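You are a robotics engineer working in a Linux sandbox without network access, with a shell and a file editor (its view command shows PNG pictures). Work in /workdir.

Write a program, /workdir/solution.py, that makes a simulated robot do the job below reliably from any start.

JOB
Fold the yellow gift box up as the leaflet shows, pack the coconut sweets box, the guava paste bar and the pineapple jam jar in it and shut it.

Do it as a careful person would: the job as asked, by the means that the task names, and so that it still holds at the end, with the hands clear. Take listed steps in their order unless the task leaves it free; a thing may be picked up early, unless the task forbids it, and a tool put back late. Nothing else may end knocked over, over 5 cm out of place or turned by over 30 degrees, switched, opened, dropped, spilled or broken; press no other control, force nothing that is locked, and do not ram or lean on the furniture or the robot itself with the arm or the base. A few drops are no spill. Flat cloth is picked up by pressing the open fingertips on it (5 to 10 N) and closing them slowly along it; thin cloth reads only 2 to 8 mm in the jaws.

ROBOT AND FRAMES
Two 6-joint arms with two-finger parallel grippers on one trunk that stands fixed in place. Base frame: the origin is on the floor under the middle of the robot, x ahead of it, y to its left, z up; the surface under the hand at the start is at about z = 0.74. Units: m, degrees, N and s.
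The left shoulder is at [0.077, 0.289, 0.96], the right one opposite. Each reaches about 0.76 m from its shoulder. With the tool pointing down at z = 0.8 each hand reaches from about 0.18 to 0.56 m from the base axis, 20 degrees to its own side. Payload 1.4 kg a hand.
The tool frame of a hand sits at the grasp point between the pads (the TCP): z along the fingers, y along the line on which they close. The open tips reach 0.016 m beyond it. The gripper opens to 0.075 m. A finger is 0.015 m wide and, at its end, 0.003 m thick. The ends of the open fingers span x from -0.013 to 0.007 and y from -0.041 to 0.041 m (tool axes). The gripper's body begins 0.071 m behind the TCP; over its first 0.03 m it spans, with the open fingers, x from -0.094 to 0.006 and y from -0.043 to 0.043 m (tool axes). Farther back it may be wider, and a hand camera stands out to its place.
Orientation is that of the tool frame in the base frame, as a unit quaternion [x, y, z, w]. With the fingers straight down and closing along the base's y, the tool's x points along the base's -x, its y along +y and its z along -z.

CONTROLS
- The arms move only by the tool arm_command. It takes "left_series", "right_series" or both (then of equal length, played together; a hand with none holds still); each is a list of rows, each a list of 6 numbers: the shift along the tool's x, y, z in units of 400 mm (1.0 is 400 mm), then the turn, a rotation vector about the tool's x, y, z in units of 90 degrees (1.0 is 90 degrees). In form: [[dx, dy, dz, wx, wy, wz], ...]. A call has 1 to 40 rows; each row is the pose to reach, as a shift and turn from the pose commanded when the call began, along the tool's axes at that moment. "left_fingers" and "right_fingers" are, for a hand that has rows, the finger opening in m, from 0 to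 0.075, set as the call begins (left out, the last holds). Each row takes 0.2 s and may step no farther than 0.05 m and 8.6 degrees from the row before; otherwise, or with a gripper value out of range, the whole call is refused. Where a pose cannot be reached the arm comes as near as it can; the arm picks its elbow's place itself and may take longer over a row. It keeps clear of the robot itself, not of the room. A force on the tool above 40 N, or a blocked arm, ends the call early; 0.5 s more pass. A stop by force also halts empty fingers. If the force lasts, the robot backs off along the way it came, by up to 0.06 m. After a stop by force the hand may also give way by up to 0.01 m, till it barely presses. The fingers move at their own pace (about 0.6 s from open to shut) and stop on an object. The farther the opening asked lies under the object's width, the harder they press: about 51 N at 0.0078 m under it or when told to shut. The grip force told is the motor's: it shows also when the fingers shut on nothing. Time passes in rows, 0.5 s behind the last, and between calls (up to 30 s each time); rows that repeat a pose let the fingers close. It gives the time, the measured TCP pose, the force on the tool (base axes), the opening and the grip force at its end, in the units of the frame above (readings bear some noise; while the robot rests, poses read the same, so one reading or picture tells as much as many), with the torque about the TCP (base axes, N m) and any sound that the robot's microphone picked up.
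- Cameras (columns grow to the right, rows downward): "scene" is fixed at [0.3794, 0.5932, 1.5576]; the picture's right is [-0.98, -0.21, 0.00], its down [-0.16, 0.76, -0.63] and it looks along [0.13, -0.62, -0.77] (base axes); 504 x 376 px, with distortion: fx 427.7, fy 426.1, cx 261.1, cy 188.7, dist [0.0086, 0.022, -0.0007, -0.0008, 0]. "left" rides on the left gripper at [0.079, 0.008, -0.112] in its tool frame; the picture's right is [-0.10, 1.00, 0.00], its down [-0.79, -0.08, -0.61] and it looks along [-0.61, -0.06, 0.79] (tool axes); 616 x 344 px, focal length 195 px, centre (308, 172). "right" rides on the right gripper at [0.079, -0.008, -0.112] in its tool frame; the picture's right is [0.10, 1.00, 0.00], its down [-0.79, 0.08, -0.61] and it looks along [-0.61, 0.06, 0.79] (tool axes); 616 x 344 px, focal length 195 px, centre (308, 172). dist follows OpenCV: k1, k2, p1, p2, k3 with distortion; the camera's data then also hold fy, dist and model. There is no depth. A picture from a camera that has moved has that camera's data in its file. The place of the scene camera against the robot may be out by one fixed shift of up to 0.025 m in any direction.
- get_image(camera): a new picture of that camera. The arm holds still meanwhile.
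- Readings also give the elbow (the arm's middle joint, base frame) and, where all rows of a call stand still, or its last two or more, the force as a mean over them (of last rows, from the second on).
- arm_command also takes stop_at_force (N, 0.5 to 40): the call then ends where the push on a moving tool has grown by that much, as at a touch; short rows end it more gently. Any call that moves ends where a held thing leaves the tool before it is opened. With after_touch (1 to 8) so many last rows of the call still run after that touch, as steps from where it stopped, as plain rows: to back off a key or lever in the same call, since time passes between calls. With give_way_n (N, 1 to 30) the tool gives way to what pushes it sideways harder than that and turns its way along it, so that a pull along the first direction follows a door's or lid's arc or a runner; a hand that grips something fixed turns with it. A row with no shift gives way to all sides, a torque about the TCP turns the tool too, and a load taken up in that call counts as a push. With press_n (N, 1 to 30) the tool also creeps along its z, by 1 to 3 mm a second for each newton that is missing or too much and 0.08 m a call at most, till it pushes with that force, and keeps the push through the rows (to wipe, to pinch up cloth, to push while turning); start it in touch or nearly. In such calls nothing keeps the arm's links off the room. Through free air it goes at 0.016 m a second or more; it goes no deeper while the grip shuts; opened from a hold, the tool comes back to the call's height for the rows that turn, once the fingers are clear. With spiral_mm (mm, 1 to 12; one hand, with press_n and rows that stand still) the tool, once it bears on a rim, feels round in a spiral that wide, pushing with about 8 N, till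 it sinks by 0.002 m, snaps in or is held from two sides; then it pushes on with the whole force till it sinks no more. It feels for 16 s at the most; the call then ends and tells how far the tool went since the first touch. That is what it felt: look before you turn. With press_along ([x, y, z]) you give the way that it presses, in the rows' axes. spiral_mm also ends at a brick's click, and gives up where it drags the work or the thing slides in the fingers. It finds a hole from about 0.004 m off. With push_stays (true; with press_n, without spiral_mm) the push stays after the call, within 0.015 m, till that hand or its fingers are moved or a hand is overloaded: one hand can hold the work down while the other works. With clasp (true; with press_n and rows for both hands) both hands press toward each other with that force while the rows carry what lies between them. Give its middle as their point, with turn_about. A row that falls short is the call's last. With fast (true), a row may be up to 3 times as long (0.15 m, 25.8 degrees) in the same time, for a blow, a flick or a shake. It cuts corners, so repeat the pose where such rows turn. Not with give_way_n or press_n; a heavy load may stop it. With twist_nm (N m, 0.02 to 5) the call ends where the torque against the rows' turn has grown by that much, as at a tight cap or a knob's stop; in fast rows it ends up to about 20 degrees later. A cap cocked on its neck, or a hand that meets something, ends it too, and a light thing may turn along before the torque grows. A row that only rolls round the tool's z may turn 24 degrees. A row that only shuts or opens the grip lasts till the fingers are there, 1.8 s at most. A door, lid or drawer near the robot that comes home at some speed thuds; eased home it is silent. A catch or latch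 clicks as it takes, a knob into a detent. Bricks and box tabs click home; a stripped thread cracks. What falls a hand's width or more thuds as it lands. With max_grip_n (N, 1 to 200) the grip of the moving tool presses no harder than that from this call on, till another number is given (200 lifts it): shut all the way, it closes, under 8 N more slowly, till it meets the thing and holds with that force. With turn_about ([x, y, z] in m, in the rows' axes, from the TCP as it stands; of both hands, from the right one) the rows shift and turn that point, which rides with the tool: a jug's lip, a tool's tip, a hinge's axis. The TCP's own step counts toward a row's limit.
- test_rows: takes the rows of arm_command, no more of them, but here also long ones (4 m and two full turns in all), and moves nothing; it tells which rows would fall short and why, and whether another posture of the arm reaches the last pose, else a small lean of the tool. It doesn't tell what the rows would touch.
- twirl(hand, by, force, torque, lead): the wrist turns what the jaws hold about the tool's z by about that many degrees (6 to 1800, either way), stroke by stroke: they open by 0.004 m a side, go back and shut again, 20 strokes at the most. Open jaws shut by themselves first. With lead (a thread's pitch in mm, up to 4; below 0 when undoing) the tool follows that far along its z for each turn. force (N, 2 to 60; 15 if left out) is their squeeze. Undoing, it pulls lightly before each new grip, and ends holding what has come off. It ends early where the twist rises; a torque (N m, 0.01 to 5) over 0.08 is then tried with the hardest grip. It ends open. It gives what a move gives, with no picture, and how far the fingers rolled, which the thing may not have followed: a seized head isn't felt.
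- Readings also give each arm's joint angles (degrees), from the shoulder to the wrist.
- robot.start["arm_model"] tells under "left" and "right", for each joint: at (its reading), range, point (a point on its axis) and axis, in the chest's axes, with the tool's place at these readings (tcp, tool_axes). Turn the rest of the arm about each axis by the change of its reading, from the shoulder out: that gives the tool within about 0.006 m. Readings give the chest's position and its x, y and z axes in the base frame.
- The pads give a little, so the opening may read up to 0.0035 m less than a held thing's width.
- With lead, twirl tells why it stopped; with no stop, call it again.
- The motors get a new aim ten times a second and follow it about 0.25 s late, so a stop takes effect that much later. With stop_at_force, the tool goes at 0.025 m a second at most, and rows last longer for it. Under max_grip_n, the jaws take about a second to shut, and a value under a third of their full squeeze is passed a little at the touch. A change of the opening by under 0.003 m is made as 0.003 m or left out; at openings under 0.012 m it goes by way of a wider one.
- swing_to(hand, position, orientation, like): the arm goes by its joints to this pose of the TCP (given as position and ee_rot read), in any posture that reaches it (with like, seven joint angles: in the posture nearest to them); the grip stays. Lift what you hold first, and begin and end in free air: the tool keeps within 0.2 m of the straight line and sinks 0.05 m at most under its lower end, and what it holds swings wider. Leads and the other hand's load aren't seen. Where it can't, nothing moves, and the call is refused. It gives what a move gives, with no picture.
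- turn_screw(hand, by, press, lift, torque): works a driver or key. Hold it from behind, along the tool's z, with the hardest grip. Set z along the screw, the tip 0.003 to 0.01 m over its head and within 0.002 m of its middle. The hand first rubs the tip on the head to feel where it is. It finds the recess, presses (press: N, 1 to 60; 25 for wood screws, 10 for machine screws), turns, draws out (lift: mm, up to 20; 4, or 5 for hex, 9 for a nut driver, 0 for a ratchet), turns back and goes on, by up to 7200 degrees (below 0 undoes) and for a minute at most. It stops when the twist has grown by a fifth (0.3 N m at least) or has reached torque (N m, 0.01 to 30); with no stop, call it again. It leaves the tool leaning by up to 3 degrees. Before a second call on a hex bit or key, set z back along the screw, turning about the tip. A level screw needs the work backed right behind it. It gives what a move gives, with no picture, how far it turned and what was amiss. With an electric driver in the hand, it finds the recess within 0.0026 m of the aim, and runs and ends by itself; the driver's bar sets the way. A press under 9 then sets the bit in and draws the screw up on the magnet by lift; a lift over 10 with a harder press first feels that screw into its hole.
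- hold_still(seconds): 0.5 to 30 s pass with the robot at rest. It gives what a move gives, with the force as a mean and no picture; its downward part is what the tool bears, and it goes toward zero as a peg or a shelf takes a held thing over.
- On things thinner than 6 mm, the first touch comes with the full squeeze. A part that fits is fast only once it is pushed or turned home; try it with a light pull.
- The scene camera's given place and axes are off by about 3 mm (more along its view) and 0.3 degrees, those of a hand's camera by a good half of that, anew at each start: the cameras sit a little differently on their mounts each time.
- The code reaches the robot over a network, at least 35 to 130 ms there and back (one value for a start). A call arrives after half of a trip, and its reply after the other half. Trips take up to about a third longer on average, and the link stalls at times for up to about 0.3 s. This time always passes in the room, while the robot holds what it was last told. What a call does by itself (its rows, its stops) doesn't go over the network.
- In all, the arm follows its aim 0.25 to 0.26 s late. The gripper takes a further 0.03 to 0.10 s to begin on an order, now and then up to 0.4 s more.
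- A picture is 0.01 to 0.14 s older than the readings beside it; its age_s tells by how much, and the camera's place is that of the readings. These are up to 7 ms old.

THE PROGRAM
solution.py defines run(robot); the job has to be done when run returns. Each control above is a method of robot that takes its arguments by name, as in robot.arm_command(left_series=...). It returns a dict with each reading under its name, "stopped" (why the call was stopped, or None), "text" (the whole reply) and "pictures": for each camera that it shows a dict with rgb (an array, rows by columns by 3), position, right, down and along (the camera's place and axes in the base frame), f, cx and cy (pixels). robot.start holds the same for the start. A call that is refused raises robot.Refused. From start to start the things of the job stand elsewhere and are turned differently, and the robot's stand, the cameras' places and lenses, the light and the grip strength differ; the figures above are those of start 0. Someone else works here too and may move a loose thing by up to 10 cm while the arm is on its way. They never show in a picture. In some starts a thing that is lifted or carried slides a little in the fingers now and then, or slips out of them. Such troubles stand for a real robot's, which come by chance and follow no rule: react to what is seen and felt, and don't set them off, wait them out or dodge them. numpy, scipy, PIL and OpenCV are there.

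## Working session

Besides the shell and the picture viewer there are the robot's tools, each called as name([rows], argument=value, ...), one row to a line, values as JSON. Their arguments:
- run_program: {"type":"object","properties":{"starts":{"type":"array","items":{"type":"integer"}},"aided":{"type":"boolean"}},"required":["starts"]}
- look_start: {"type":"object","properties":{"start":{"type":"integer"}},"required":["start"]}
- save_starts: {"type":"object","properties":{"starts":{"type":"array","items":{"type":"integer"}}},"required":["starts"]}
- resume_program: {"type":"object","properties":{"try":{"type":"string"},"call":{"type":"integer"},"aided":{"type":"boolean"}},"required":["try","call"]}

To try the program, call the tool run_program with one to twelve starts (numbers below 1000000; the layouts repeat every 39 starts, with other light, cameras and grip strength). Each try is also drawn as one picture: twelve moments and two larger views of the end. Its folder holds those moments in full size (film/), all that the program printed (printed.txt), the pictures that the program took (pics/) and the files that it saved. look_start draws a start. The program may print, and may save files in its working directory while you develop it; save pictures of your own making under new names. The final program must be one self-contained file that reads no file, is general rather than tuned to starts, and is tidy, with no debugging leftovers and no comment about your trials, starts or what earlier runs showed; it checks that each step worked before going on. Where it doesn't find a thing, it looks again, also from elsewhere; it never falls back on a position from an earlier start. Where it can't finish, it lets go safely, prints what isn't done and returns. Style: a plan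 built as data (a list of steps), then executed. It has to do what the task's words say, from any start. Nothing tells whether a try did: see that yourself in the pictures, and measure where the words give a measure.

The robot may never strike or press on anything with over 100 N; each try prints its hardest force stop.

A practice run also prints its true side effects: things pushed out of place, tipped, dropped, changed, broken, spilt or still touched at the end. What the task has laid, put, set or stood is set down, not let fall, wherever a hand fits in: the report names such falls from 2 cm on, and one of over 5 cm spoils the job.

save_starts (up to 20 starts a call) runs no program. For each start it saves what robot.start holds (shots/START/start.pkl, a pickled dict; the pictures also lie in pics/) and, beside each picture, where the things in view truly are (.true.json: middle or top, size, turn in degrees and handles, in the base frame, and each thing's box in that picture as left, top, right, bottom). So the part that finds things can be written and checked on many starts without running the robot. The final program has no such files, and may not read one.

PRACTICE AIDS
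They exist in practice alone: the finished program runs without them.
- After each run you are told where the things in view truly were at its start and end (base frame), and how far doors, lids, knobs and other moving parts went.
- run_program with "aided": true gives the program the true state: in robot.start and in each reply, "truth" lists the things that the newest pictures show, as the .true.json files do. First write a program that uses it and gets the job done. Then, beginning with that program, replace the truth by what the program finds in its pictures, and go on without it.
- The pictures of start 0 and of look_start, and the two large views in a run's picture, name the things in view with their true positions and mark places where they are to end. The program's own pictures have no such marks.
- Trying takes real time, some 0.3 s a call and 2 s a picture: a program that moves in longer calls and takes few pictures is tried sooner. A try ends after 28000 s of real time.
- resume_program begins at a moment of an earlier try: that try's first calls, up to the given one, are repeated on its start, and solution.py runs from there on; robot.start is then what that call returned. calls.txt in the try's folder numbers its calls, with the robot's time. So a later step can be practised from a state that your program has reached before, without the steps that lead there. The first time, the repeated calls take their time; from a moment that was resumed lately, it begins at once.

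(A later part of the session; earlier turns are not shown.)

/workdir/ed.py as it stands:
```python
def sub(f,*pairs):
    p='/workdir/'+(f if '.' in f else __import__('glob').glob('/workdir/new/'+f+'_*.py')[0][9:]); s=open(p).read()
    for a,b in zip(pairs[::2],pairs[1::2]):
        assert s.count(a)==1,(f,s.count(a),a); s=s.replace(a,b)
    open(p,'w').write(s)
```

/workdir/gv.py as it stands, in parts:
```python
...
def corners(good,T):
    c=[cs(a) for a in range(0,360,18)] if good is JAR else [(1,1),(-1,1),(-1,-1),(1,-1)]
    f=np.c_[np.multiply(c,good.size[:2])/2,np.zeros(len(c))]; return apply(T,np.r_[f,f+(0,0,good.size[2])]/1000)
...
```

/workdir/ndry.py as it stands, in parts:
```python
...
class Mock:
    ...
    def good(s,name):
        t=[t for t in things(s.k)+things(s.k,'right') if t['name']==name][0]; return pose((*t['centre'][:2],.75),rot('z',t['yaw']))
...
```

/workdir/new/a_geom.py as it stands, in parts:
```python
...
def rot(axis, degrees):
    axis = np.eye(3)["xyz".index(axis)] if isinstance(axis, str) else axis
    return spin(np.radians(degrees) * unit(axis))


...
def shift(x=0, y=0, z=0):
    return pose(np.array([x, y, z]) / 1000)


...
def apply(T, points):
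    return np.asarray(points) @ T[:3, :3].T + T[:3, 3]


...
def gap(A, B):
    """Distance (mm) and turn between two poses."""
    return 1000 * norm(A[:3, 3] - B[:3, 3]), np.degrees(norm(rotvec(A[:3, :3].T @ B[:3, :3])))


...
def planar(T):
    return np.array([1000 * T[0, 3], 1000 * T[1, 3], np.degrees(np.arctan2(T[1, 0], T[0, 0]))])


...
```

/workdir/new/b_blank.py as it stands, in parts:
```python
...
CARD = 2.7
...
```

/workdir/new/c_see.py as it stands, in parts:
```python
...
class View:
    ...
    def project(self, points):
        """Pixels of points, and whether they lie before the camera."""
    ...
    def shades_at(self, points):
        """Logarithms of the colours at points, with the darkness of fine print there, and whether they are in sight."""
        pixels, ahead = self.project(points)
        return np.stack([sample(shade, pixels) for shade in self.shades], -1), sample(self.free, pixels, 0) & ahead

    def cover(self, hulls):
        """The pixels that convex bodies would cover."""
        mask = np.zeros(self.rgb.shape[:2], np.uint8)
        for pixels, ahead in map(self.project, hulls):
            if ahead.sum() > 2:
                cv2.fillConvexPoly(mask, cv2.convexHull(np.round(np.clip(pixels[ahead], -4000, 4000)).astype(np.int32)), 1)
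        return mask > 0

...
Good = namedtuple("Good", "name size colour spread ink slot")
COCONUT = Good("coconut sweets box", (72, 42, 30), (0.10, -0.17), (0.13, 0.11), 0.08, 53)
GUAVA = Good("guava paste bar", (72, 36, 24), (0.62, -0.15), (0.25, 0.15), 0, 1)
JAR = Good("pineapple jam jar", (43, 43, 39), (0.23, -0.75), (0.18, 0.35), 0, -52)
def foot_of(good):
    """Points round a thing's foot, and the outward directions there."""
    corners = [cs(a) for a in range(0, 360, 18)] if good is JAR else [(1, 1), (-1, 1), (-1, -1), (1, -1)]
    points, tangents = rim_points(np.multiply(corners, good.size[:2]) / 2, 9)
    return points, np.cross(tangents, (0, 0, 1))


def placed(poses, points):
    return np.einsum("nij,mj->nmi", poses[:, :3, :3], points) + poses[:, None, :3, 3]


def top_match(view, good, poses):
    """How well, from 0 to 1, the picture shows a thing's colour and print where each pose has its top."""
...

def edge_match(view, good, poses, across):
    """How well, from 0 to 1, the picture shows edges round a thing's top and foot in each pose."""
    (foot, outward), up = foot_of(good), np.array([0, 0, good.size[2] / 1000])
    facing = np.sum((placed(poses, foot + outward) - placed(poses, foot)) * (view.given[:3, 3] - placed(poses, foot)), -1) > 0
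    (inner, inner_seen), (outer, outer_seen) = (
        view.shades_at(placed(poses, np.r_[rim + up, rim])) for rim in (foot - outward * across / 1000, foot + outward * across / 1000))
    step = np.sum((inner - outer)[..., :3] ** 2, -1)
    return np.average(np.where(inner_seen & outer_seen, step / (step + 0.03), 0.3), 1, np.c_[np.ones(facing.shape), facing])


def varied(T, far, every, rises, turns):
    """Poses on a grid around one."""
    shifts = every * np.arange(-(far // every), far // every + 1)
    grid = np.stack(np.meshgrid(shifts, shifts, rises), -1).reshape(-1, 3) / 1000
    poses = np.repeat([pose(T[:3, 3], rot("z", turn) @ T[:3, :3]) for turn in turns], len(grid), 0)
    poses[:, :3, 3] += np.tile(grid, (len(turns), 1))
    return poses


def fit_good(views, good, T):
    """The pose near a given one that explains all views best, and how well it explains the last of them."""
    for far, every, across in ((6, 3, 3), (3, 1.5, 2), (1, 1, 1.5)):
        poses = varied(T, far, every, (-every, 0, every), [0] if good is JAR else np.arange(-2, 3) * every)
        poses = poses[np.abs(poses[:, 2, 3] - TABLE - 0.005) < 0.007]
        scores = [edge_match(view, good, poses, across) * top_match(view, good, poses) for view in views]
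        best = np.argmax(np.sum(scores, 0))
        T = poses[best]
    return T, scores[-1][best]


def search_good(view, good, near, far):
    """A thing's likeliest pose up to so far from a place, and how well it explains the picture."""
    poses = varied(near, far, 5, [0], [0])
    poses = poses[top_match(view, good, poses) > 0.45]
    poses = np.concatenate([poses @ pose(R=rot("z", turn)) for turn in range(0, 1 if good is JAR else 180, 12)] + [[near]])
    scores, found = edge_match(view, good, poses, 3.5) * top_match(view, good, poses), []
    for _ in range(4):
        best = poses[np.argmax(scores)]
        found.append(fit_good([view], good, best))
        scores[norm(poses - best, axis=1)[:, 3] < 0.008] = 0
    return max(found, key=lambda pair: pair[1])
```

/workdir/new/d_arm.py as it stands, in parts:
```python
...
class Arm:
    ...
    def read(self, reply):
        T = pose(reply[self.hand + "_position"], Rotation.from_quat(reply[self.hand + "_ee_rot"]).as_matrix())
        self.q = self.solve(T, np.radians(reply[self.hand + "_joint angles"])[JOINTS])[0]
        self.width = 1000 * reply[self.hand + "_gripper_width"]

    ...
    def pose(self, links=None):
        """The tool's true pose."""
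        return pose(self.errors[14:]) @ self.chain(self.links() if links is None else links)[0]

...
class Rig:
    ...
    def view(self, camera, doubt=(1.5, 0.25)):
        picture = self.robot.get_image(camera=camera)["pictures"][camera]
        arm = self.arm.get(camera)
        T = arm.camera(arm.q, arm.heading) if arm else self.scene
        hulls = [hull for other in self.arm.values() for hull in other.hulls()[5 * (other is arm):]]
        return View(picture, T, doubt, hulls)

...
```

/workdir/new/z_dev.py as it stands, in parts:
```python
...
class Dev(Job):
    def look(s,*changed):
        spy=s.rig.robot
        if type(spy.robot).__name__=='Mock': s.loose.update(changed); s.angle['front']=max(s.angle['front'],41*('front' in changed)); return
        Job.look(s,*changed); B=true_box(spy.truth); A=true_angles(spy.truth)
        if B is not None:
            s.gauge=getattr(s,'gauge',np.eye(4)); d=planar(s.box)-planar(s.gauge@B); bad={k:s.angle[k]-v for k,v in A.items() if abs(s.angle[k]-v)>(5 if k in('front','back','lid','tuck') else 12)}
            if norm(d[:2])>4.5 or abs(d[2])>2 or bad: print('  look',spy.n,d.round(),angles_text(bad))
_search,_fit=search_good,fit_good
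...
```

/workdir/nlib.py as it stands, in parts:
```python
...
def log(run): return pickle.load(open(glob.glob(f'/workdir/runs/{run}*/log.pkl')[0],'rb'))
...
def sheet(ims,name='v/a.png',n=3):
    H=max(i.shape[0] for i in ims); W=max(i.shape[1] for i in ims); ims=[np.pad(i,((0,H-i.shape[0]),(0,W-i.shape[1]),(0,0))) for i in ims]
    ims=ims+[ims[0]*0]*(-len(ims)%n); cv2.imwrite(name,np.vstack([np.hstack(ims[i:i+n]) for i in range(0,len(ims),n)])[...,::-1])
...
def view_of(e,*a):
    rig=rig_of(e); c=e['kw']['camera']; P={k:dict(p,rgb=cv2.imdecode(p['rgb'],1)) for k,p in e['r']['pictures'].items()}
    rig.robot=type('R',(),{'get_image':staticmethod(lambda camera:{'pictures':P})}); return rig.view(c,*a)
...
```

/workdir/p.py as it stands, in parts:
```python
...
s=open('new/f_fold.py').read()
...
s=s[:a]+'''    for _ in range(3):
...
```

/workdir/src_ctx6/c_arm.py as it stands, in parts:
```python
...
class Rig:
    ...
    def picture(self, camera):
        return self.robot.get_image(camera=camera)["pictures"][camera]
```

run_program(starts=[71,41,56,77], aided=true)

```text
start 71: the program ran to its end; ended at 692 s after 433 calls; force stops 0; side effects: none; picture: runs/081_start71/film.png
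truly, at the start (base frame, m): yellow gift box middle [0.466, 0.116, 0.741], turned -128.0 degrees; coconut sweets box middle [0.595, -0.189, 0.765], turned -68.0 degrees; yellow gift box inside top [0.469, 0.113, 0.743], turned -128.0 degrees; guava paste bar middle [0.515, -0.216, 0.762], turned -68.0 degrees; pineapple jam jar middle [0.437, -0.243, 0.769], turned -71.0 degrees; yellow gift box right front ear middle [0.329, 0.07, 0.741], turned to -0.0 degrees (shut 90.0, open 0.0); yellow gift box front wall middle [0.401, 0.166, 0.741], turned to 0.0 degrees (shut 90.0, open 0.0); yellow gift box right outer wall middle [0.39, 0.017, 0.741], turned to -0.0 degrees (shut 90.0, open 0.0); yellow gift box right wall top middle [0.373, -0.005, 0.741], turned to 0.0 degrees (shut 90.0, open 0.0); yellow gift box right inner wall middle [0.355, -0.028, 0.741], turned to 0.0 degrees (shut 90.0, open 0.0); yellow gift box left front ear middle [0.474, 0.26, 0.741], turned to -0.0 degrees (shut 90.0, open 0.0); yellow gift box right back ear middle [0.457, -0.028, 0.741], turned to 0.0 degrees (shut 90.0, open 0.0); yellow gift box back wall middle [0.531, 0.066, 0.741], turned to -0.0 degrees (shut 90.0, open 0.0); yellow gift box left outer wall middle [0.541, 0.214, 0.741], turned to -0.0 degrees (shut 90.0, open 0.0); sweets board middle [0.515, -0.216, 0.745], turned -71.0 degrees; yellow gift box left wall top middle [0.559, 0.237, 0.741], turned to 0.0 degrees (shut 90.0, open 0.0)
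truly, at the end (base frame, m): yellow gift box middle [0.423, 0.208, 0.741], turned -85.0 degrees; coconut sweets box middle [0.595, -0.189, 0.765], turned -68.0 degrees; yellow gift box inside top [0.427, 0.208, 0.743], turned -85.0 degrees; guava paste bar middle [0.515, -0.216, 0.762], turned -68.0 degrees; pineapple jam jar middle [0.437, -0.243, 0.769], turned -71.0 degrees; yellow gift box left lid wing middle [0.466, 0.318, 0.849], turned to 0.9 degrees (shut 90.0, open 0.0); yellow gift box left wall top middle [0.414, 0.303, 0.793], turned to 80.9 degrees (shut 90.0, open 0.0); yellow gift box tuck flap middle [0.471, 0.212, 0.924], turned to 0.7 degrees (shut 90.0, open 0.0); yellow gift box left outer wall middle [0.414, 0.306, 0.767], turned to 89.5 degrees (shut 90.0, open 0.0); yellow gift box left inner wall middle [0.414, 0.299, 0.769], turned to 98.2 degrees (shut 90.0, open 0.0); yellow gift box front wall middle [0.366, 0.203, 0.767], turned to 89.7 degrees (shut 90.0, open 0.0); yellow gift box lid middle [0.476, 0.213, 0.847], turned to 4.1 degrees (shut 90.0, open 0.0); sweets board middle [0.515, -0.216, 0.745], turned -71.0 degrees; yellow gift box back wall middle [0.479, 0.213, 0.767], turned to 89.4 degrees (shut 90.0, open 0.0); yellow gift box right front ear middle [0.4, 0.11, 0.766], turned to 89.1 degrees (shut 90.0, open 0.0); yellow gift box right lid wing middle [0.486, 0.108, 0.849], turned to 0.1 degrees (shut 90.0, open 0.0)
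truly, parts that move: yellow gift box right front ear turns from 90 (shut) to 0 (open) degrees: -0 at the start, -0 to 152.6 on the way, 89.1 at the end; yellow gift box front wall turns from 90 (shut) to 0 (open) degrees: 0 at the start, 0 to 97.2 on the way, 89.7 at the end; yellow gift box right outer wall turns from 90 (shut) to 0 (open) degrees: -0 at the start, -0.7 to 90.5 on the way, 47.2 at the end; yellow gift box right wall top turns from 90 (shut) to 0 (open) degrees: 0 at the start, 0 to 6.8 on the way, 1.4 at the end; yellow gift box right inner wall turns from 90 (shut) to 0 (open) degrees: 0 at the start, 0 to 6.1 on the way, 1.4 at the end; yellow gift box left front ear turns from 90 (shut) to 0 (open) degrees: -0 at the start, -0 to 159.7 on the way, 89.5 at the end; yellow gift box right back ear turns from 90 (shut) to 0 (open) degrees: 0 at the start, -38.2 to 157.9 on the way, 91 at the end; yellow gift box back wall turns from 90 (shut) to 0 (open) degrees: -0 at the start, -0.1 to 150.6 on the way, 89.4 at the end
gauge [-0.21  1.39 -0.26] 306
0 ok n31 t70 (465,115,-37) 
1 ok n75 t136 (406,124,-27) front41
2 ok n99 t168 (422,166,-15) front56
  look 111 [-2. -5.  1.] 
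  look 116 [-4. -4.  0.] 
  look 134 [-3.  2. -0.] lid-5
  look 150 [-2.  2. -0.] Lbe19 Rbe19
3 ok n150 t265 (372,262,-89) front51 back90 Lbe-19 Rbe-19
  look 156 [-2.  2.  0.] Rbe19
  look 163 [2. 1. 0.] Rbe19
  look 167 [-0. -1. -0.] Rbe19
4 ok n171 t293 (439,196,-3) front56 back82
  look 176 [-0.  1. -0.] Lbe19
  look 184 [1. 1. 0.] Lbe19
  look 189 [-2.  3. -0.] Lbe19 Rbe19
5 ok n199 t334 (439,209,4) front86 back79 Rbe91
  look 205 [-1.  2.  0.] Lbe19
  look 215 [-1.  2.  0.] Rfe-16
6 ok n215 t357 (440,210,5) Rfe89
  look 224 [-0. -2. -0.] Rfe-16
  look 232 [-1.  0. -0.] Rfe-16
  look 237 [-2. -1.  0.] Lbe19 Rfe-16
  look 247 [-1.  0. -0.] Rfe-15
fold the left back ear in: the left back ear crease stands at only -11 degrees
7 FAIL n254 t424 (455,154,5) front56 back87 Lbe-13
  look 258 [-2. -0.  0.] Rfe-15
  look 267 [-3.  0.  0.] Rfe-15
  look 277 [-2. -1.  0.] Rfe-15
7 ok n277 t458 (462,153,4) back81 Lbe83
  look 283 [-2. -1.  0.] Rfe-15
  look 293 [-3.  0.  0.] Lfe-15 Rfe-15
8 ok n293 t481 (461,153,4) Lfe93
  look 299 [-2.  0.  0.] Lfe-15 Rfe-15
  look 308 [-4.  1.  0.] Lfe-15 Rfe-15
9 ok n308 t502 (464,151,4) Lo42
  look 317 [-3.  0.  0.] Lfe-15 Lo13 Rfe-15
  look 340 [-3.  1.  0.] Rfe-15
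10 ok n340 t549 (459,151,4) Lfe90 Lbe90 Lo90 Lt81 Li98
  look 349 [0. 2. 0.] Rfe-15
  look 356 [-0.  3.  0.] Rfe-15
  look 361 [-2.  3.  0.] Rfe-15
raise the right wall: the box can't be made out
11 FAIL n377 t606 (432,208,5) front90
  look 381 [-0.  2. -0.] Rfe-16
  look 389 [-2.  2. -0.] Rfe-16
raise the right wall: the box can't be made out
11 FAIL n405 t648 (425,207,5) front90
  look 409 [-0.  2.  0.] Rfe-16
  look 417 [-3.  1. -0.] Rfe-16
raise the right wall: the box can't be made out
11 FAIL n433 t691 (422,208,5) front90

start 41: the program ran to its end; ended at 693 s after 443 calls; force stops 1, the hardest at 40 N; side effects: none; picture: runs/081_start41/film.png
truly, at the start (base frame, m): yellow gift box middle [0.481, 0.136, 0.741], turned -51.0 degrees; coconut sweets box middle [0.559, -0.159, 0.765], turned -63.0 degrees; yellow gift box inside top [0.484, 0.138, 0.743], turned -51.0 degrees; guava paste bar middle [0.481, -0.194, 0.762], turned -63.0 degrees; pineapple jam jar middle [0.407, -0.228, 0.769], turned -66.0 degrees; yellow gift box left front ear middle [0.343, 0.177, 0.741], turned to -0.0 degrees (shut 90.0, open 0.0); yellow gift box front wall middle [0.418, 0.084, 0.741], turned to 0.0 degrees (shut 90.0, open 0.0); yellow gift box left outer wall middle [0.402, 0.232, 0.741], turned to -0.0 degrees (shut 90.0, open 0.0); yellow gift box left wall top middle [0.384, 0.254, 0.741], turned to 0.0 degrees (shut 90.0, open 0.0); sweets board middle [0.481, -0.194, 0.745], turned -66.0 degrees; yellow gift box left inner wall middle [0.366, 0.276, 0.741], turned to 0.0 degrees (shut 90.0, open 0.0); yellow gift box right front ear middle [0.495, -0.008, 0.741], turned to -0.0 degrees (shut 90.0, open 0.0); yellow gift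 box left back ear middle [0.467, 0.279, 0.741], turned to 0.0 degrees (shut 90.0, open 0.0); yellow gift box back wall middle [0.544, 0.188, 0.741], turned to -0.0 degrees (shut 90.0, open 0.0); yellow gift box right outer wall middle [0.56, 0.04, 0.741], turned to -0.0 degrees (shut 90.0, open 0.0); yellow gift box right wall top middle [0.578, 0.018, 0.741], turned to 0.0 degrees (shut 90.0, open 0.0)
truly, at the end (base frame, m): yellow gift box middle [0.437, 0.164, 0.741], turned -83.0 degrees; coconut sweets box middle [0.559, -0.159, 0.765], turned -63.0 degrees; yellow gift box inside top [0.441, 0.165, 0.743], turned -83.0 degrees; guava paste bar middle [0.481, -0.194, 0.762], turned -63.0 degrees; pineapple jam jar middle [0.407, -0.228, 0.769], turned -66.0 degrees; yellow gift box left lid wing middle [0.476, 0.276, 0.849], turned to 1.2 degrees (shut 90.0, open 0.0); yellow gift box left wall top middle [0.425, 0.259, 0.792], turned to 93.6 degrees (shut 90.0, open 0.0); yellow gift box left front ear middle [0.393, 0.255, 0.767], turned to 89.5 degrees (shut 90.0, open 0.0); yellow gift box left outer wall middle [0.425, 0.262, 0.767], turned to 89.5 degrees (shut 90.0, open 0.0); yellow gift box left inner wall middle [0.426, 0.255, 0.767], turned to 85.6 degrees (shut 90.0, open 0.0); sweets board middle [0.481, -0.194, 0.745], turned -66.0 degrees; yellow gift box tuck flap middle [0.487, 0.171, 0.924], turned to 0.9 degrees (shut 90.0, open 0.0); yellow gift box front wall middle [0.38, 0.157, 0.767], turned to 87.7 degrees (shut 90.0, open 0.0); yellow gift box lid middle [0.49, 0.171, 0.847], turned to 0.9 degrees (shut 90.0, open 0.0); yellow gift box right inner wall middle [0.461, -0.015, 0.742], turned to 0.4 degrees (shut 90.0, open 0.0);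 yellow gift box back wall middle [0.493, 0.172, 0.767], turned to 91.2 degrees (shut 90.0, open 0.0)
truly, parts that move: yellow gift box left front ear turns from 90 (shut) to 0 (open) degrees: -0 at the start, -0 to 157.5 on the way, 89.5 at the end; yellow gift box front wall turns from 90 (shut) to 0 (open) degrees: 0 at the start, 0 to 95.4 on the way, 87.7 at the end; yellow gift box left outer wall turns from 90 (shut) to 0 (open) degrees: -0 at the start, -0 to 90.6 on the way, 89.5 at the end; yellow gift box left wall top turns from 90 (shut) to 0 (open) degrees: 0 at the start, 0 to 98.4 on the way, 93.6 at the end; yellow gift box left inner wall turns from 90 (shut) to 0 (open) degrees: 0 at the start, 0 to 109.4 on the way, 85.6 at the end; yellow gift box right front ear turns from 90 (shut) to 0 (open) degrees: -0 at the start, -0 to 153 on the way, 88.9 at the end; yellow gift box left back ear turns from 90 (shut) to 0 (open) degrees: 0 at the start, -17 to 148.4 on the way, 89.5 at the end; yellow gift box back wall turns from 90 (shut) to 0 (open) degrees: -0 at the start, -0.2 to 143.6 on the way, 91.2 at the end
gauge [ 6.5  -3.42 -0.62] 314
0 ok n31 t70 (481,135,39) 
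  ! 51 reach [('start_front', 928)]
start the front wall's crease: the move was stopped: out of reach
1 FAIL n58 t114 (347,132,39) 
1 ok n93 t157 (342,132,40) front40
2 ok n116 t188 (415,174,-12) front55
3 ok n167 t285 (366,270,-89) front53 back85 Lbe-5 Rbe-5
4 ok n184 t311 (442,194,-4) front55 back77
5 ok n212 t352 (433,213,5) front86 Rbe87
6 ok n228 t374 (434,214,6) Rfe89
7 ok n260 t423 (448,163,6) Lbe87
8 ok n276 t446 (449,162,5) Lfe92
9 ok n291 t467 (455,158,5) Lo41
  ! 315 stopped in row 2 (left hand): the force on the too [('lock_side', 1133)]
lock the left wall: the move was stopped: stopped in row 2 (left hand): the force on the tool passed its limit at 40 N (the readings are from after the stop); the commanded pose is now the measured one
10 FAIL n323 t520 (439,161,6) back88 Lfe90 Lbe90 Lo90 Lt82 Li97
  look 327 [-1. -2. -0.] front-10 Lt-27
  look 339 [-3.  1. -0.] Lt-27 Li-37
  ! 345 stopped in row 3 (left hand): the held thing left  [('lock_side', 1133)]
lock the left wall: the tabs did not click
10 FAIL n381 t604 (439,162,7) front88 back91 Lfe90 Lo90 Lt94 Li86
  ! 407 stopped in row 3 (left hand): the held thing left  [('lock_side', 1133)]
lock the left wall: the tabs did not click
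10 FAIL n443 t693 (437,164,7) front88 back91 Lfe90 Lo90 Lt94 Li86

start 56: the program ran to its end; ended at 753 s after 485 calls; force stops 0; side effects: none; picture: runs/081_start56/film.png
truly, at the start (base frame, m): yellow gift box middle [0.416, 0.129, 0.741], turned -75.0 degrees; coconut sweets box middle [0.608, -0.208, 0.765], turned -94.0 degrees; yellow gift box inside top [0.419, 0.13, 0.743], turned -75.0 degrees; guava paste bar middle [0.524, -0.198, 0.762], turned -94.0 degrees; pineapple jam jar middle [0.442, -0.187, 0.769], turned -97.0 degrees; yellow gift box front wall middle [0.337, 0.107, 0.741], turned to 0.0 degrees (shut 90.0, open 0.0); yellow gift box right front ear middle [0.369, -0.008, 0.741], turned to -0.0 degrees (shut 90.0, open 0.0); yellow gift box left front ear middle [0.306, 0.222, 0.741], turned to -0.0 degrees (shut 90.0, open 0.0); yellow gift box right outer wall middle [0.448, 0.009, 0.741], turned to -0.0 degrees (shut 90.0, open 0.0); yellow gift box left outer wall middle [0.383, 0.248, 0.741], turned to -0.0 degrees (shut 90.0, open 0.0); yellow gift box right wall top middle [0.456, -0.019, 0.741], turned to 0.0 degrees (shut 90.0, open 0.0); yellow gift box back wall middle [0.495, 0.15, 0.741], turned to -0.0 degrees (shut 90.0, open 0.0); yellow gift box left wall top middle [0.375, 0.276, 0.741], turned to 0.0 degrees (shut 90.0, open 0.0); yellow gift box right inner wall middle [0.464, -0.046, 0.741], turned to 0.0 degrees (shut 90.0, open 0.0); yellow gift box right back ear middle [0.525, 0.035, 0.741], turned to 0.0 degrees (shut 90.0, open 0.0); yellow gift box left inner wall middle [0.368, 0.303, 0.741], turned to 0.0 degrees (shut 90.0, open 0.0)
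truly, at the end (base frame, m): yellow gift box middle [0.422, 0.118, 0.741], turned -59.0 degrees; coconut sweets box middle [0.388, 0.146, 0.758], turned -165.0 degrees; yellow gift box inside top [0.425, 0.12, 0.743], turned -59.0 degrees; guava paste bar middle [0.428, 0.116, 0.755], turned -159.0 degrees; pineapple jam jar middle [0.447, 0.076, 0.762], turned -126.0 degrees; yellow gift box left lid wing middle [0.419, 0.24, 0.849], turned to -0.1 degrees (shut 90.0, open 0.0); yellow gift box left wall top middle [0.373, 0.2, 0.793], turned to 81.0 degrees (shut 90.0, open 0.0); yellow gift box left outer wall middle [0.371, 0.203, 0.767], turned to 89.5 degrees (shut 90.0, open 0.0); yellow gift box left inner wall middle [0.375, 0.197, 0.769], turned to 98.1 degrees (shut 90.0, open 0.0); yellow gift box tuck flap middle [0.476, 0.151, 0.924], turned to -1.2 degrees (shut 90.0, open 0.0); yellow gift box lid middle [0.473, 0.149, 0.847], turned to -1.4 degrees (shut 90.0, open 0.0); sweets board middle [0.524, -0.198, 0.745], turned -97.0 degrees; yellow gift box back wall middle [0.471, 0.148, 0.767], turned to 89.0 degrees (shut 90.0, open 0.0); yellow gift box front wall middle [0.374, 0.089, 0.767], turned to 90.2 degrees (shut 90.0, open 0.0); yellow gift box right wall top middle [0.471, 0.037, 0.793], turned to 79.9 degrees (shut 90.0, open 0.0); yellow gift box right outer wall middle [0.473, 0.034, 0.767], turned to 89.5 degrees (shut 90.0, open 0.0)
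truly, parts that move: yellow gift box front wall turns from 90 (shut) to 0 (open) degrees: 0 at the start, 0 to 94.8 on the way, 90.2 at the end; yellow gift box right front ear turns from 90 (shut) to 0 (open) degrees: -0 at the start, -0 to 161.2 on the way, 89.5 at the end; yellow gift box left front ear turns from 90 (shut) to 0 (open) degrees: -0 at the start, -0 to 158.7 on the way, 89.5 at the end; yellow gift box right outer wall turns from 90 (shut) to 0 (open) degrees: -0 at the start, -0.7 to 90.5 on the way, 89.5 at the end; yellow gift box left outer wall turns from 90 (shut) to 0 (open) degrees: -0 at the start, -0 to 90.5 on the way, 89.5 at the end; yellow gift box right wall top turns from 90 (shut) to 0 (open) degrees: 0 at the start, 0 to 98.8 on the way, 79.9 at the end; yellow gift box back wall turns from 90 (shut) to 0 (open) degrees: -0 at the start, -0.1 to 148.4 on the way, 89 at the end; yellow gift box left wall top turns from 90 (shut) to 0 (open) degrees: 0 at the start, -0.1 to 97.2 on the way, 81 at the end
gauge [1.25 4.35 0.67] 306
0 ok n31 t71 (415,128,15) 
1 ok n75 t132 (369,131,15) front38
2 ok n98 t163 (424,166,-14) front55
  look 149 [-2.  3.  0.] Lbe14 Rbe14
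3 ok n149 t259 (368,260,-90) front51 back89 Lbe-14 Rbe-14
  look 155 [-2.  0. -0.] Rbe14
  look 162 [ 4. -1. -1.] Rbe14
  look 166 [ 5.  0. -0.] Rbe14
4 ok n170 t286 (439,194,-4) front55 back82
  look 175 [ 1.  2. -0.] Lbe14
  look 183 [-1.  3. -0.] Lbe14
  look 188 [-2.  4. -0.] Lbe14 Rbe14
  look 198 [-1.  3. -0.] Lbe14
5 ok n198 t327 (443,205,4) front85 Rbe89
  look 204 [-1.  5. -0.] Lbe14
  look 214 [-1.  2. -0.] Lbe14
6 ok n214 t350 (445,206,5) Rfe93
  look 236 [-3. -2.  0.] Lbe14
7 ok n246 t401 (454,154,4) Lbe85
8 ok n262 t423 (454,154,4) Lfe92
  look 277 [-5.  0.  0.] 
9 ok n277 t444 (465,150,3) Lo42
10 ok n314 t495 (449,153,5) Lfe90 Lbe90 Lo90 Lt81 Li98
11 ok n344 t535 (426,207,5) front90 Ro42
  look 349 [-2.  2. -1.] Ro14
  ! 362 stopped in row 3 (right hand): the held thing left [('lock_side', 1133)]
12 ok n374 t570 (427,206,4) Ro90 Rt80 Ri99
  look 379 [-5. -2. -1.] 
   search 386 coco 0.77 [0, -2, -5, 0]
   fit 389 coco 0.73 [0, -2, -5, -1]
   search 407 coco 0.85 [0, 1, 0, 1]
13 ok n407 t620 (415,114,29) 
   search 410 guav 0.79 [-3, -3, 0, 0]
   fit 413 guav 0.71 [-1, -8, -1, 0]
   search 431 guav 0.75 [-4, 0, -2, 3]
14 ok n431 t658 (415,115,29) 
   search 434 pine 0.72 [-1, -2, -4, 0]
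   fit 437 pine 0.91 [-1, -2, -2, 0]
   search 455 pine 0.52 [39, 8, -3, 0]
pack the pineapple jam jar: the pineapple jam jar is not in its place in the box
15 FAIL n458 t702 (416,109,31) 
   search 460 pine 0.31 [-15, -308, 6, 0]
   search 462 pine 0.36 [58, 0, -2, 0]
   search 464 pine 0.53 [-18, 106, 0, 0]
   fit 467 pine 0.53 [-21, 107, -2, 0]
pack the pineapple jam jar: the pineapple jam jar is not held in the fingers
15 FAIL n473 t731 (421,118,30) lid-1
   search 475 pine 0.32 [-17, -317, 9, 0]
   search 477 pine 0.39 [54, -5, 5, 0]
   search 479 pine 0.65 [-1, -2, 0, 0]
   fit 482 pine 0.21 [1, -2, -2, 0]
pack the pineapple jam jar: the pineapple jam jar is no longer in its place
15 FAIL n485 t753 (421,118,31) lid-1

start 77: the program ran to its end; ended at 628 s after 412 calls; force stops 0; side effects: none; picture: runs/081_start77/film.png
truly, at the start (base frame, m): yellow gift box middle [0.498, 0.159, 0.741], turned -123.0 degrees; coconut sweets box middle [0.593, -0.187, 0.765], turned -73.0 degrees; yellow gift box inside top [0.501, 0.157, 0.743], turned -123.0 degrees; guava paste bar middle [0.51, -0.207, 0.762], turned -73.0 degrees; pineapple jam jar middle [0.43, -0.226, 0.769], turned -76.0 degrees; yellow gift box right front ear middle [0.365, 0.102, 0.741], turned to -0.0 degrees (shut 90.0, open 0.0); yellow gift box right outer wall middle [0.431, 0.054, 0.741], turned to -0.0 degrees (shut 90.0, open 0.0); yellow gift box right wall top middle [0.415, 0.03, 0.741], turned to 0.0 degrees (shut 90.0, open 0.0); yellow gift box front wall middle [0.429, 0.203, 0.741], turned to 0.0 degrees (shut 90.0, open 0.0); yellow gift box right inner wall middle [0.4, 0.006, 0.741], turned to 0.0 degrees (shut 90.0, open 0.0); yellow gift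 box right back ear middle [0.501, 0.014, 0.741], turned to 0.0 degrees (shut 90.0, open 0.0); yellow gift box back wall middle [0.567, 0.114, 0.741], turned to -0.0 degrees (shut 90.0, open 0.0); yellow gift box left front ear middle [0.495, 0.303, 0.741], turned to -0.0 degrees (shut 90.0, open 0.0); sweets board middle [0.51, -0.207, 0.745], turned -76.0 degrees; yellow gift box left outer wall middle [0.565, 0.263, 0.741], turned to -0.0 degrees (shut 90.0, open 0.0); yellow gift box right lid wing middle [0.579, -0.019, 0.741], turned to 0.0 degrees (shut 90.0, open 0.0)
truly, at the end (base frame, m): yellow gift box middle [0.421, 0.114, 0.741], turned -57.0 degrees; coconut sweets box middle [0.593, -0.187, 0.765], turned -73.0 degrees; guava paste bar middle [0.51, -0.207, 0.762], turned -73.0 degrees; pineapple jam jar middle [0.43, -0.226, 0.769], turned -76.0 degrees; yellow gift box left lid wing middle [0.409, 0.232, 0.849], turned to 1.1 degrees (shut 90.0, open 0.0); yellow gift box left wall top middle [0.369, 0.194, 0.793], turned to 81.9 degrees (shut 90.0, open 0.0); yellow gift box left outer wall middle [0.368, 0.197, 0.767], turned to 89.5 degrees (shut 90.0, open 0.0); yellow gift box left inner wall middle [0.371, 0.191, 0.768], turned to 97.2 degrees (shut 90.0, open 0.0); yellow gift box tuck flap middle [0.463, 0.141, 0.924], turned to 0.9 degrees (shut 90.0, open 0.0); sweets board middle [0.51, -0.207, 0.745], turned -76.0 degrees; yellow gift box lid middle [0.466, 0.144, 0.847], turned to 3.6 degrees (shut 90.0, open 0.0); yellow gift box back wall middle [0.469, 0.145, 0.767], turned to 89.4 degrees (shut 90.0, open 0.0); yellow gift box front wall middle [0.373, 0.084, 0.767], turned to 89.5 degrees (shut 90.0, open 0.0); yellow gift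 box right wall top middle [0.472, 0.034, 0.793], turned to 81.2 degrees (shut 90.0, open 0.0); yellow gift box right outer wall middle [0.474, 0.031, 0.767], turned to 89.5 degrees (shut 90.0, open 0.0); yellow gift box right inner wall middle [0.47, 0.037, 0.769], turned to 97.9 degrees (shut 90.0, open 0.0)
truly, parts that move: yellow gift box right front ear turns from 90 (shut) to 0 (open) degrees: -0 at the start, -0 to 156.7 on the way, 89.5 at the end; yellow gift box right outer wall turns from 90 (shut) to 0 (open) degrees: -0 at the start, -0.7 to 90.5 on the way, 89.5 at the end; yellow gift box right wall top turns from 90 (shut) to 0 (open) degrees: 0 at the start, 0 to 98.8 on the way, 81.2 at the end; yellow gift box front wall turns from 90 (shut) to 0 (open) degrees: 0 at the start, 0 to 96.6 on the way, 89.5 at the end; yellow gift box right inner wall turns from 90 (shut) to 0 (open) degrees: 0 at the start, 0 to 111.2 on the way, 97.9 at the end; yellow gift box right back ear turns from 90 (shut) to 0 (open) degrees: 0 at the start, -30.7 to 156.8 on the way, 89.5 at the end; yellow gift box back wall turns from 90 (shut) to 0 (open) degrees: -0 at the start, -0 to 148.7 on the way, 89.4 at the end; yellow gift box left front ear turns from 90 (shut) to 0 (open) degrees: -0 at the start, -0 to 157 on the way, 89.5 at the end
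gauge [-6.29  3.22  0.59] 301
0 ok n31 t69 (497,158,-32) 
1 ok n75 t132 (403,149,-21) front42
2 ok n98 t161 (427,166,-15) front56
  look 110 [-2. -4.  1.] 
  look 115 [-5. -3.  0.] 
  look 149 [-3. -0.  0.] Lbe15 Rbe15
3 ok n149 t256 (380,260,-90) front52 back89 Lbe-15 Rbe-15
  look 155 [-3.  0.  0.] Rbe15
  look 162 [ 4. -0. -0.] Rbe15
4 ok n166 t280 (458,189,-5) front56 back80
  look 171 [ 1.  1. -0.] Lbe15
  look 179 [ 0.  2. -0.] Lbe15
  look 184 [-3.  2. -0.] Lbe15 Rbe15
5 ok n194 t320 (453,206,3) front85 Rbe92
  look 200 [-2.  1.  0.] Lbe15
  look 210 [-3.  1. -0.] Rfe-15
6 ok n210 t342 (455,209,5) Rfe92
  look 219 [-2. -2. -1.] Rfe-15
  look 227 [-3. -0. -1.] Rfe-15
  look 232 [-4. -2.  0.] Lbe15 Rfe-15
  look 242 [-2. -2. -0.] Rfe-15
7 ok n242 t389 (459,153,4) front87 Lbe85
  look 248 [-3. -1.  0.] Rfe-15
  look 258 [-3. -1.  0.] Rfe-15
8 ok n258 t411 (461,153,3) Lfe91
  look 264 [-4. -1. -0.] Rfe-15
  look 273 [-5. -1.  0.] Rfe-15
9 ok n273 t431 (471,153,3) front85 Lo42
  look 282 [-4. -1.  0.] Rfe-15
  ! 293 stopped in row 5 (left hand): the held thing left  [('lock_side', 1133)]
  look 307 [-3.  0. -0.] Rfe-15
10 ok n307 t477 (463,153,4) Lbe90 Lo90 Lt82 Li97
  look 316 [0. 1. 0.] Rfe-15
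  look 323 [-0.  2.  0.] Rfe-15
  look 328 [-3.  1. -0.] Rfe-15
  look 337 [-3.  1. -1.] Rfe-15
11 ok n337 t515 (438,211,5) front90 Ro42
  look 342 [-2.  1. -1.] Rfe-15
  ! 352 stopped in row 3 (right hand): the held thing left [('lock_side', 1133)]
12 ok n375 t559 (440,206,3) Ro90 Rt81 Ri98
   search 387 coco 0.02 [-77, -33, 1, 76]
   search 389 coco 0.00 [-120, 133, 0, 75]
   search 391 coco 0.00 [-186, 296, -10, -74]
pack the coconut sweets box: the right arm can't reach [ 0.42 -0.2   0.93] [  26.   -6.  139.   10.  105. -129.]
13 FAIL n394 t593 (420,114,32) 
   search 396 coco 0.02 [-80, -24, -3, 67]
   search 398 coco 0.00 [-120, 131, -1, 72]
   search 400 coco 0.00 [-183, 290, -10, -68]
pack the coconut sweets box: the right arm can't reach [ 0.42 -0.2   0.93] [  26.   -6.  139.   10.  105. -129.]
13 FAIL n403 t610 (420,114,32) 
   search 405 coco 0.03 [-81, -21, -2, 66]
   search 407 coco 0.00 [-120, 133, -3, 72]
   search 409 coco 0.00 [-183, 292, -10, -74]
pack the coconut sweets box: the right arm can't reach [ 0.42 -0.2   0.93] [  26.   -6.  139.   10.  105. -129.]
13 FAIL n412 t628 (420,114,32)
```

```bash
cd /workdir && python3 - <<'P'
from ed import sub
sub('z',"abs(s.angle[k]-v)>(5 if k in('front','back','lid','tuck') else 12)}","abs(s.angle[k]-v)>(5 if k in('front','back','lid','tuck') else 25 if k not in changed else 18)}","norm(d[:2])>4.5","norm(d[:2])>6")
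from nlib import *
ims=[]
for r,ns in (('081_start77',[387]),('081_start56',[455,464,479])):
    L={e['n']:e for e in log(r)}
    for n in ns:
        v=view_of(L[n]); im=v.picture['rgb'].copy(); im[~v.free]=im[~v.free]//2+(0,40,0); ims.append(cv2.resize(im[:260,130:490],None,fx=1.7,fy=1.7,interpolation=cv2.INTER_CUBIC))
        if n==387:
            t=[t for t in L[n]['r']['truth'] if 'coco' in t['name']][0]; T=L[n]['gauge']@pose((*t['centre'][:2],.75),rot('z',t['yaw']))
            f=foot_of(COCONUT)[0]; sh,se=v.shades_at(placed(T[None],np.r_[.8*f[::2],.4*f[::2]]+(0,0,.03))); print((sh[0,:,:3:2]-sh[0,:,1:2]).mean(0),sh[0].mean(0),se.mean())
sheet(ims,n=2)
P
```

```text
[ 0.05 -0.15] [5.51 5.46 5.31 0.07] 0.9230769230769231
```

View /workdir/v/a.png

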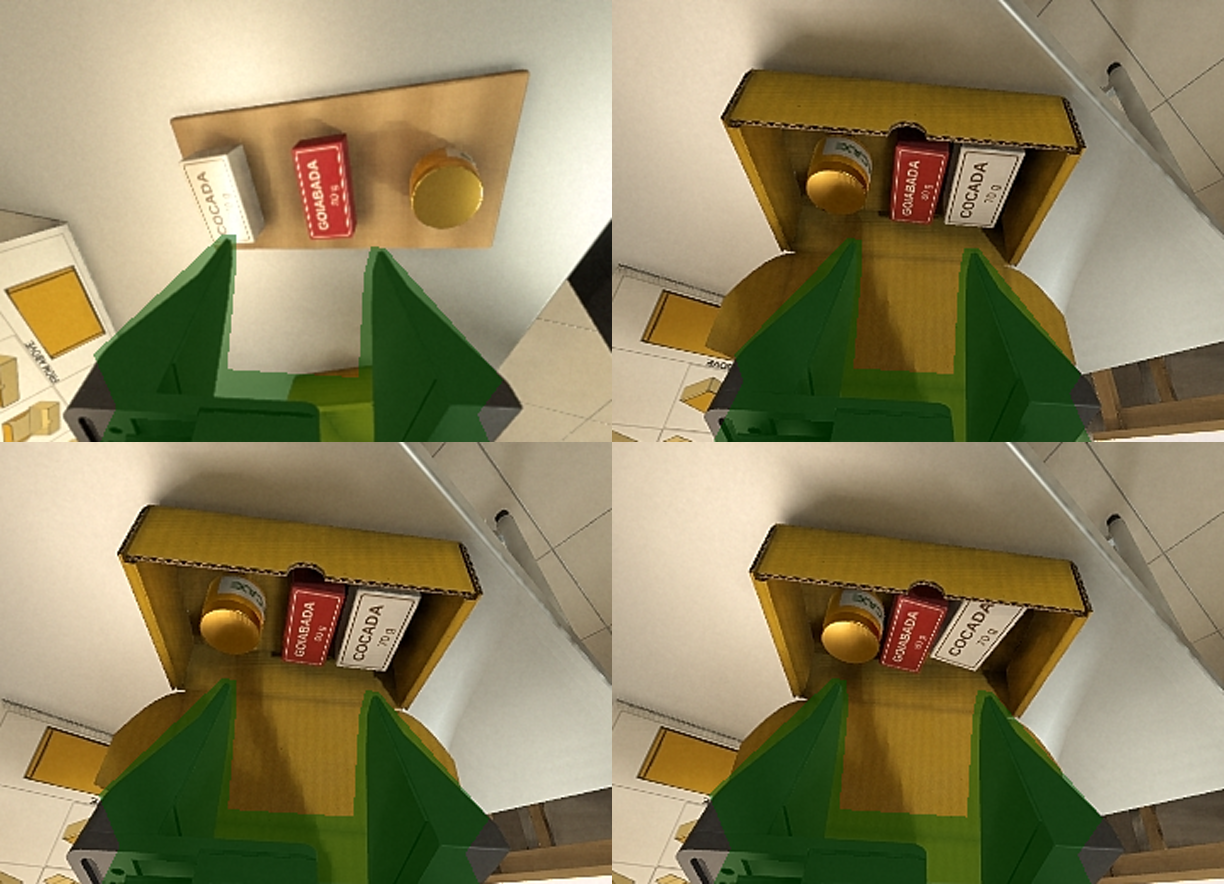

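```bash
cd /workdir && python3 - <<'P'
from ed import sub
s=open('new/c_see.py').read(); i=s.index('def edge_match'); j=s.index('def varied')
s=s[:i]+'''def edge_match(view, good, poses, across):
    """How well, from 0 to 1, the picture shows edges that run round a thing's top and foot in each pose."""
    def contrast(direction):
        ends = [foot + s * across / 1000 * direction for s in (-1, 1)]
        (one, one_seen), (two, two_seen) = (view.shades_at(placed(poses, np.r_[end + up, end])) for end in ends)
        return np.sum((one - two)[..., :3] ** 2, -1), one_seen & two_seen

    (foot, outward), up = foot_of(good), np.array([0, 0, good.size[2] / 1000])
    facing = np.sum((placed(poses, foot + outward) - placed(poses, foot)) * (view.given[:3, 3] - placed(poses, foot)), -1) > 0
    (step, seen), along = contrast(outward), contrast(np.cross(outward, (0, 0, 1)))[0]
    support = np.where(seen, np.maximum(step - along, 0) / (step + along + 0.015), 0.2)
    return np.average(support, 1, np.c_[np.ones(facing.shape), 0.6 * facing])


'''+s[j:]; open('new/c_see.py','w').write(s)
sub('c','''    poses = varied(near, far, 5, [0], [0])
    poses = poses[top_match(view, good, poses) > 0.45]
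    poses = np.concatenate([poses @ pose(R=rot("z", turn)) for turn in range(0, 1 if good is JAR else 180, 12)] + [[near]])
    scores, found = edge_match(view, good, poses, 3.5) * top_match(view, good, poses), []
    for _ in range(4):''','''    poses = varied(near, far, 4, [0], [0])
    if good is not JAR:
        middle = good._replace(size=(30, 30, good.size[2]))
        poses = poses[np.argsort(-top_match(view, middle, poses))[:400]]
        poses = np.concatenate([poses @ pose(R=rot("z", turn)) for turn in range(0, 180, 10)])
    scores, found = edge_match(view, good, poses, 3) * top_match(view, good, poses), []
    for _ in range(5):''','(0.13, 0.11), 0.08','(0.13, 0.11), 0.05','((6, 3, 3), (3, 1.5, 2), (1, 1, 1.5))','((3, 3, 3), (3, 1.5, 2), (1, 1, 1.5))')
P
cat > gv2.py <<'P'
from gv import *
G={g.name:g for g in (COCONUT,GUAVA,JAR)}
def cases(run):
    out=[]; prev=None
    for e in log(run):
        if e['name']!='get_image' or e['kw']['camera']!='right' or not e['where']: continue
        f=e['where'][0][0]
        if f in('find','pick_up','pack'): out.append((run,e,f,prev))
        if f=='find': prev=e
    return out
def one(c):
    run,e,f,prev=c; v=view_of(e); out=[]
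    for t in e['r']['truth']:
        g=G.get(t['name'])
        if not g or t['tilt']>8: continue
        T0=e['gauge']@pose((*t['centre'][:2],t['centre'][2]-g.size[2]/2000),rot('z',t['yaw']))
        if v.shades_at(corners(g,T0))[1].mean()<.6: continue
        if f=='pick_up':
            if gap(T0,e['arm']['right']['goal'])[0]>110 or np.abs(apply(inv(e['arm']['right']['goal']),T0[:3,3])[1])>.03: continue
            T,sc=fit_good([view_of(prev),v],g,T0); false=max(fit_good([v],g,shift(*d)@T0)[1] for d in ((25,0),(-25,0),(0,30),(0,-30)))
        else:
            near=e['box']@shift(z=CARD) if T0[2,3]<.746 else pose((.51,-.21,.75)); far=90 if T0[2,3]<.746 else 170
            T,sc=search_good(v,g,near,far); C=corners(g,T0); v.free=v.free&~v.cover([(C-C.mean(0))*1.1+C.mean(0)]); false=search_good(v,g,near,far)[1]
        d=np.r_[1000*(T-T0)[:3,3],0 if g is JAR else (planar(T)[2]-planar(T0)[2]+90)%180-90]
        out.append((g.name[:4],'close' if f=='pick_up' else 'box' if T0[2,3]<.746 else 'board',run,e['n'],sc,false,d))
    return out
if __name__=='__main__':
    import multiprocessing as mp
    C=[c for r in sys.argv[1:] for c in cases(r)]
    with mp.Pool(2) as p: R=sum(p.map(one,C),[])
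    for k in sorted({r[:2] for r in R}):
        Q=[r for r in R if r[:2]==k]; D=np.array([r[6] for r in Q]); print(k,len(Q),'true',np.percentile([r[4] for r in Q],[0,20,50]),'false',np.percentile([r[5] for r in Q],[50,100]),'err',np.median(D,0).round(),np.abs(D).max(0).round(),[(r[2][4:],r[3]) for r in Q if norm(r[6][:2])>9 or r[4]<.35][:4])
P
time OMP_NUM_THREADS=1 python3 gv2.py 080 081_start56 081_start77
```

```text
('coco', 'board') 5 true [0.4  0.42 0.49] false [0.25 0.26] err [-0. -2. -4.  0.] [3. 5. 5. 3.] []
('coco', 'box') 8 true [0.7  0.87 0.87] false [0.13 0.24] err [-2.  1.  3.  0.] [5. 6. 5. 1.] []
('coco', 'close') 2 true [0.77 0.8  0.84] false [0.59 0.6 ] err [-1. -2. -4.  0.] [1. 2. 4. 0.] []
('guav', 'board') 7 true [0.71 0.75 0.81] false [0.09 0.17] err [ 0. -2. -4. -1.] [2. 3. 5. 2.] []
('guav', 'box') 6 true [0.49 0.6  0.62] false [0.14 0.16] err [-1.  2. -2. -0.] [4. 5. 3. 1.] []
('guav', 'close') 2 true [0.72 0.73 0.75] false [0.45 0.52] err [-1. -1. -3. -0.] [1. 2. 3. 0.] []
('pine', 'board') 9 true [0.55 0.61 0.72] false [0.31 0.35] err [-1. -6. -2.  0.] [3. 7. 4. 0.] []
('pine', 'box') 6 true [0.28 0.33 0.43] false [0.28 0.35] err [-0.  1. -2.  0.] [ 5. 99.  4.  0.] [('start56', 462), ('start56', 477)]
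('pine', 'close') 3 true [0.17 0.41 0.77] false [0.21 0.23] err [-2.  0. -3.  0.] [2. 4. 3. 0.] [('start56', 482)]
real	0m46.410s
user	1m23.503s
sys	0m0.964s
```

```bash
cd /workdir && cat > t/j1.py <<'P'
import sys; sys.path.insert(0,'/workdir')
from gv2 import *
import nlib
ims=[]
for run in ('080','081_start56','081_start77'):
  for _,e,f,prev in cases(run):
    t=[t for t in e['r']['truth'] if 'pine' in t['name']]
    if not t: continue
    t=t[0]; v=view_of(e); T0=e['gauge']@pose((*t['centre'][:2],t['centre'][2]-.0195))
    if v.shades_at(corners(JAR,T0))[1].mean()<.6 or (T0[2,3]>.746 and e['n'] not in(438,441,387)): continue
    T,sc=fit_good([v],JAR,T0); p=v.project(T[:3,3]+(0,0,.02))[0].astype(int)
    im=cv2.resize(v.picture['rgb'],None,fx=3,fy=3,interpolation=cv2.INTER_CUBIC)
    for q in v.project(corners(JAR,T))[0]: cv2.circle(im,tuple(int(x) for x in (q+.5)*3),1,(0,0,255),-1)
    im=np.pad(im,((120,120),(120,120),(0,0)))[3*p[1]:3*p[1]+240,3*p[0]:3*p[0]+240].copy()
    cv2.putText(im,'%d e%.2f t%.2f'%(e['n'],edge_match(v,JAR,T[None],1.5)[0],top_match(v,JAR,T[None])[0]),(4,14),0,.5,(255,0,255),1); ims.append(im)
sheet(ims,n=5)
P
python3 t/j1.py
```

```text
bash: t/j1.py: Not a directory
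python3.13: can't open file '/workdir/t/j1.py': [Errno 20] Not a directory
```

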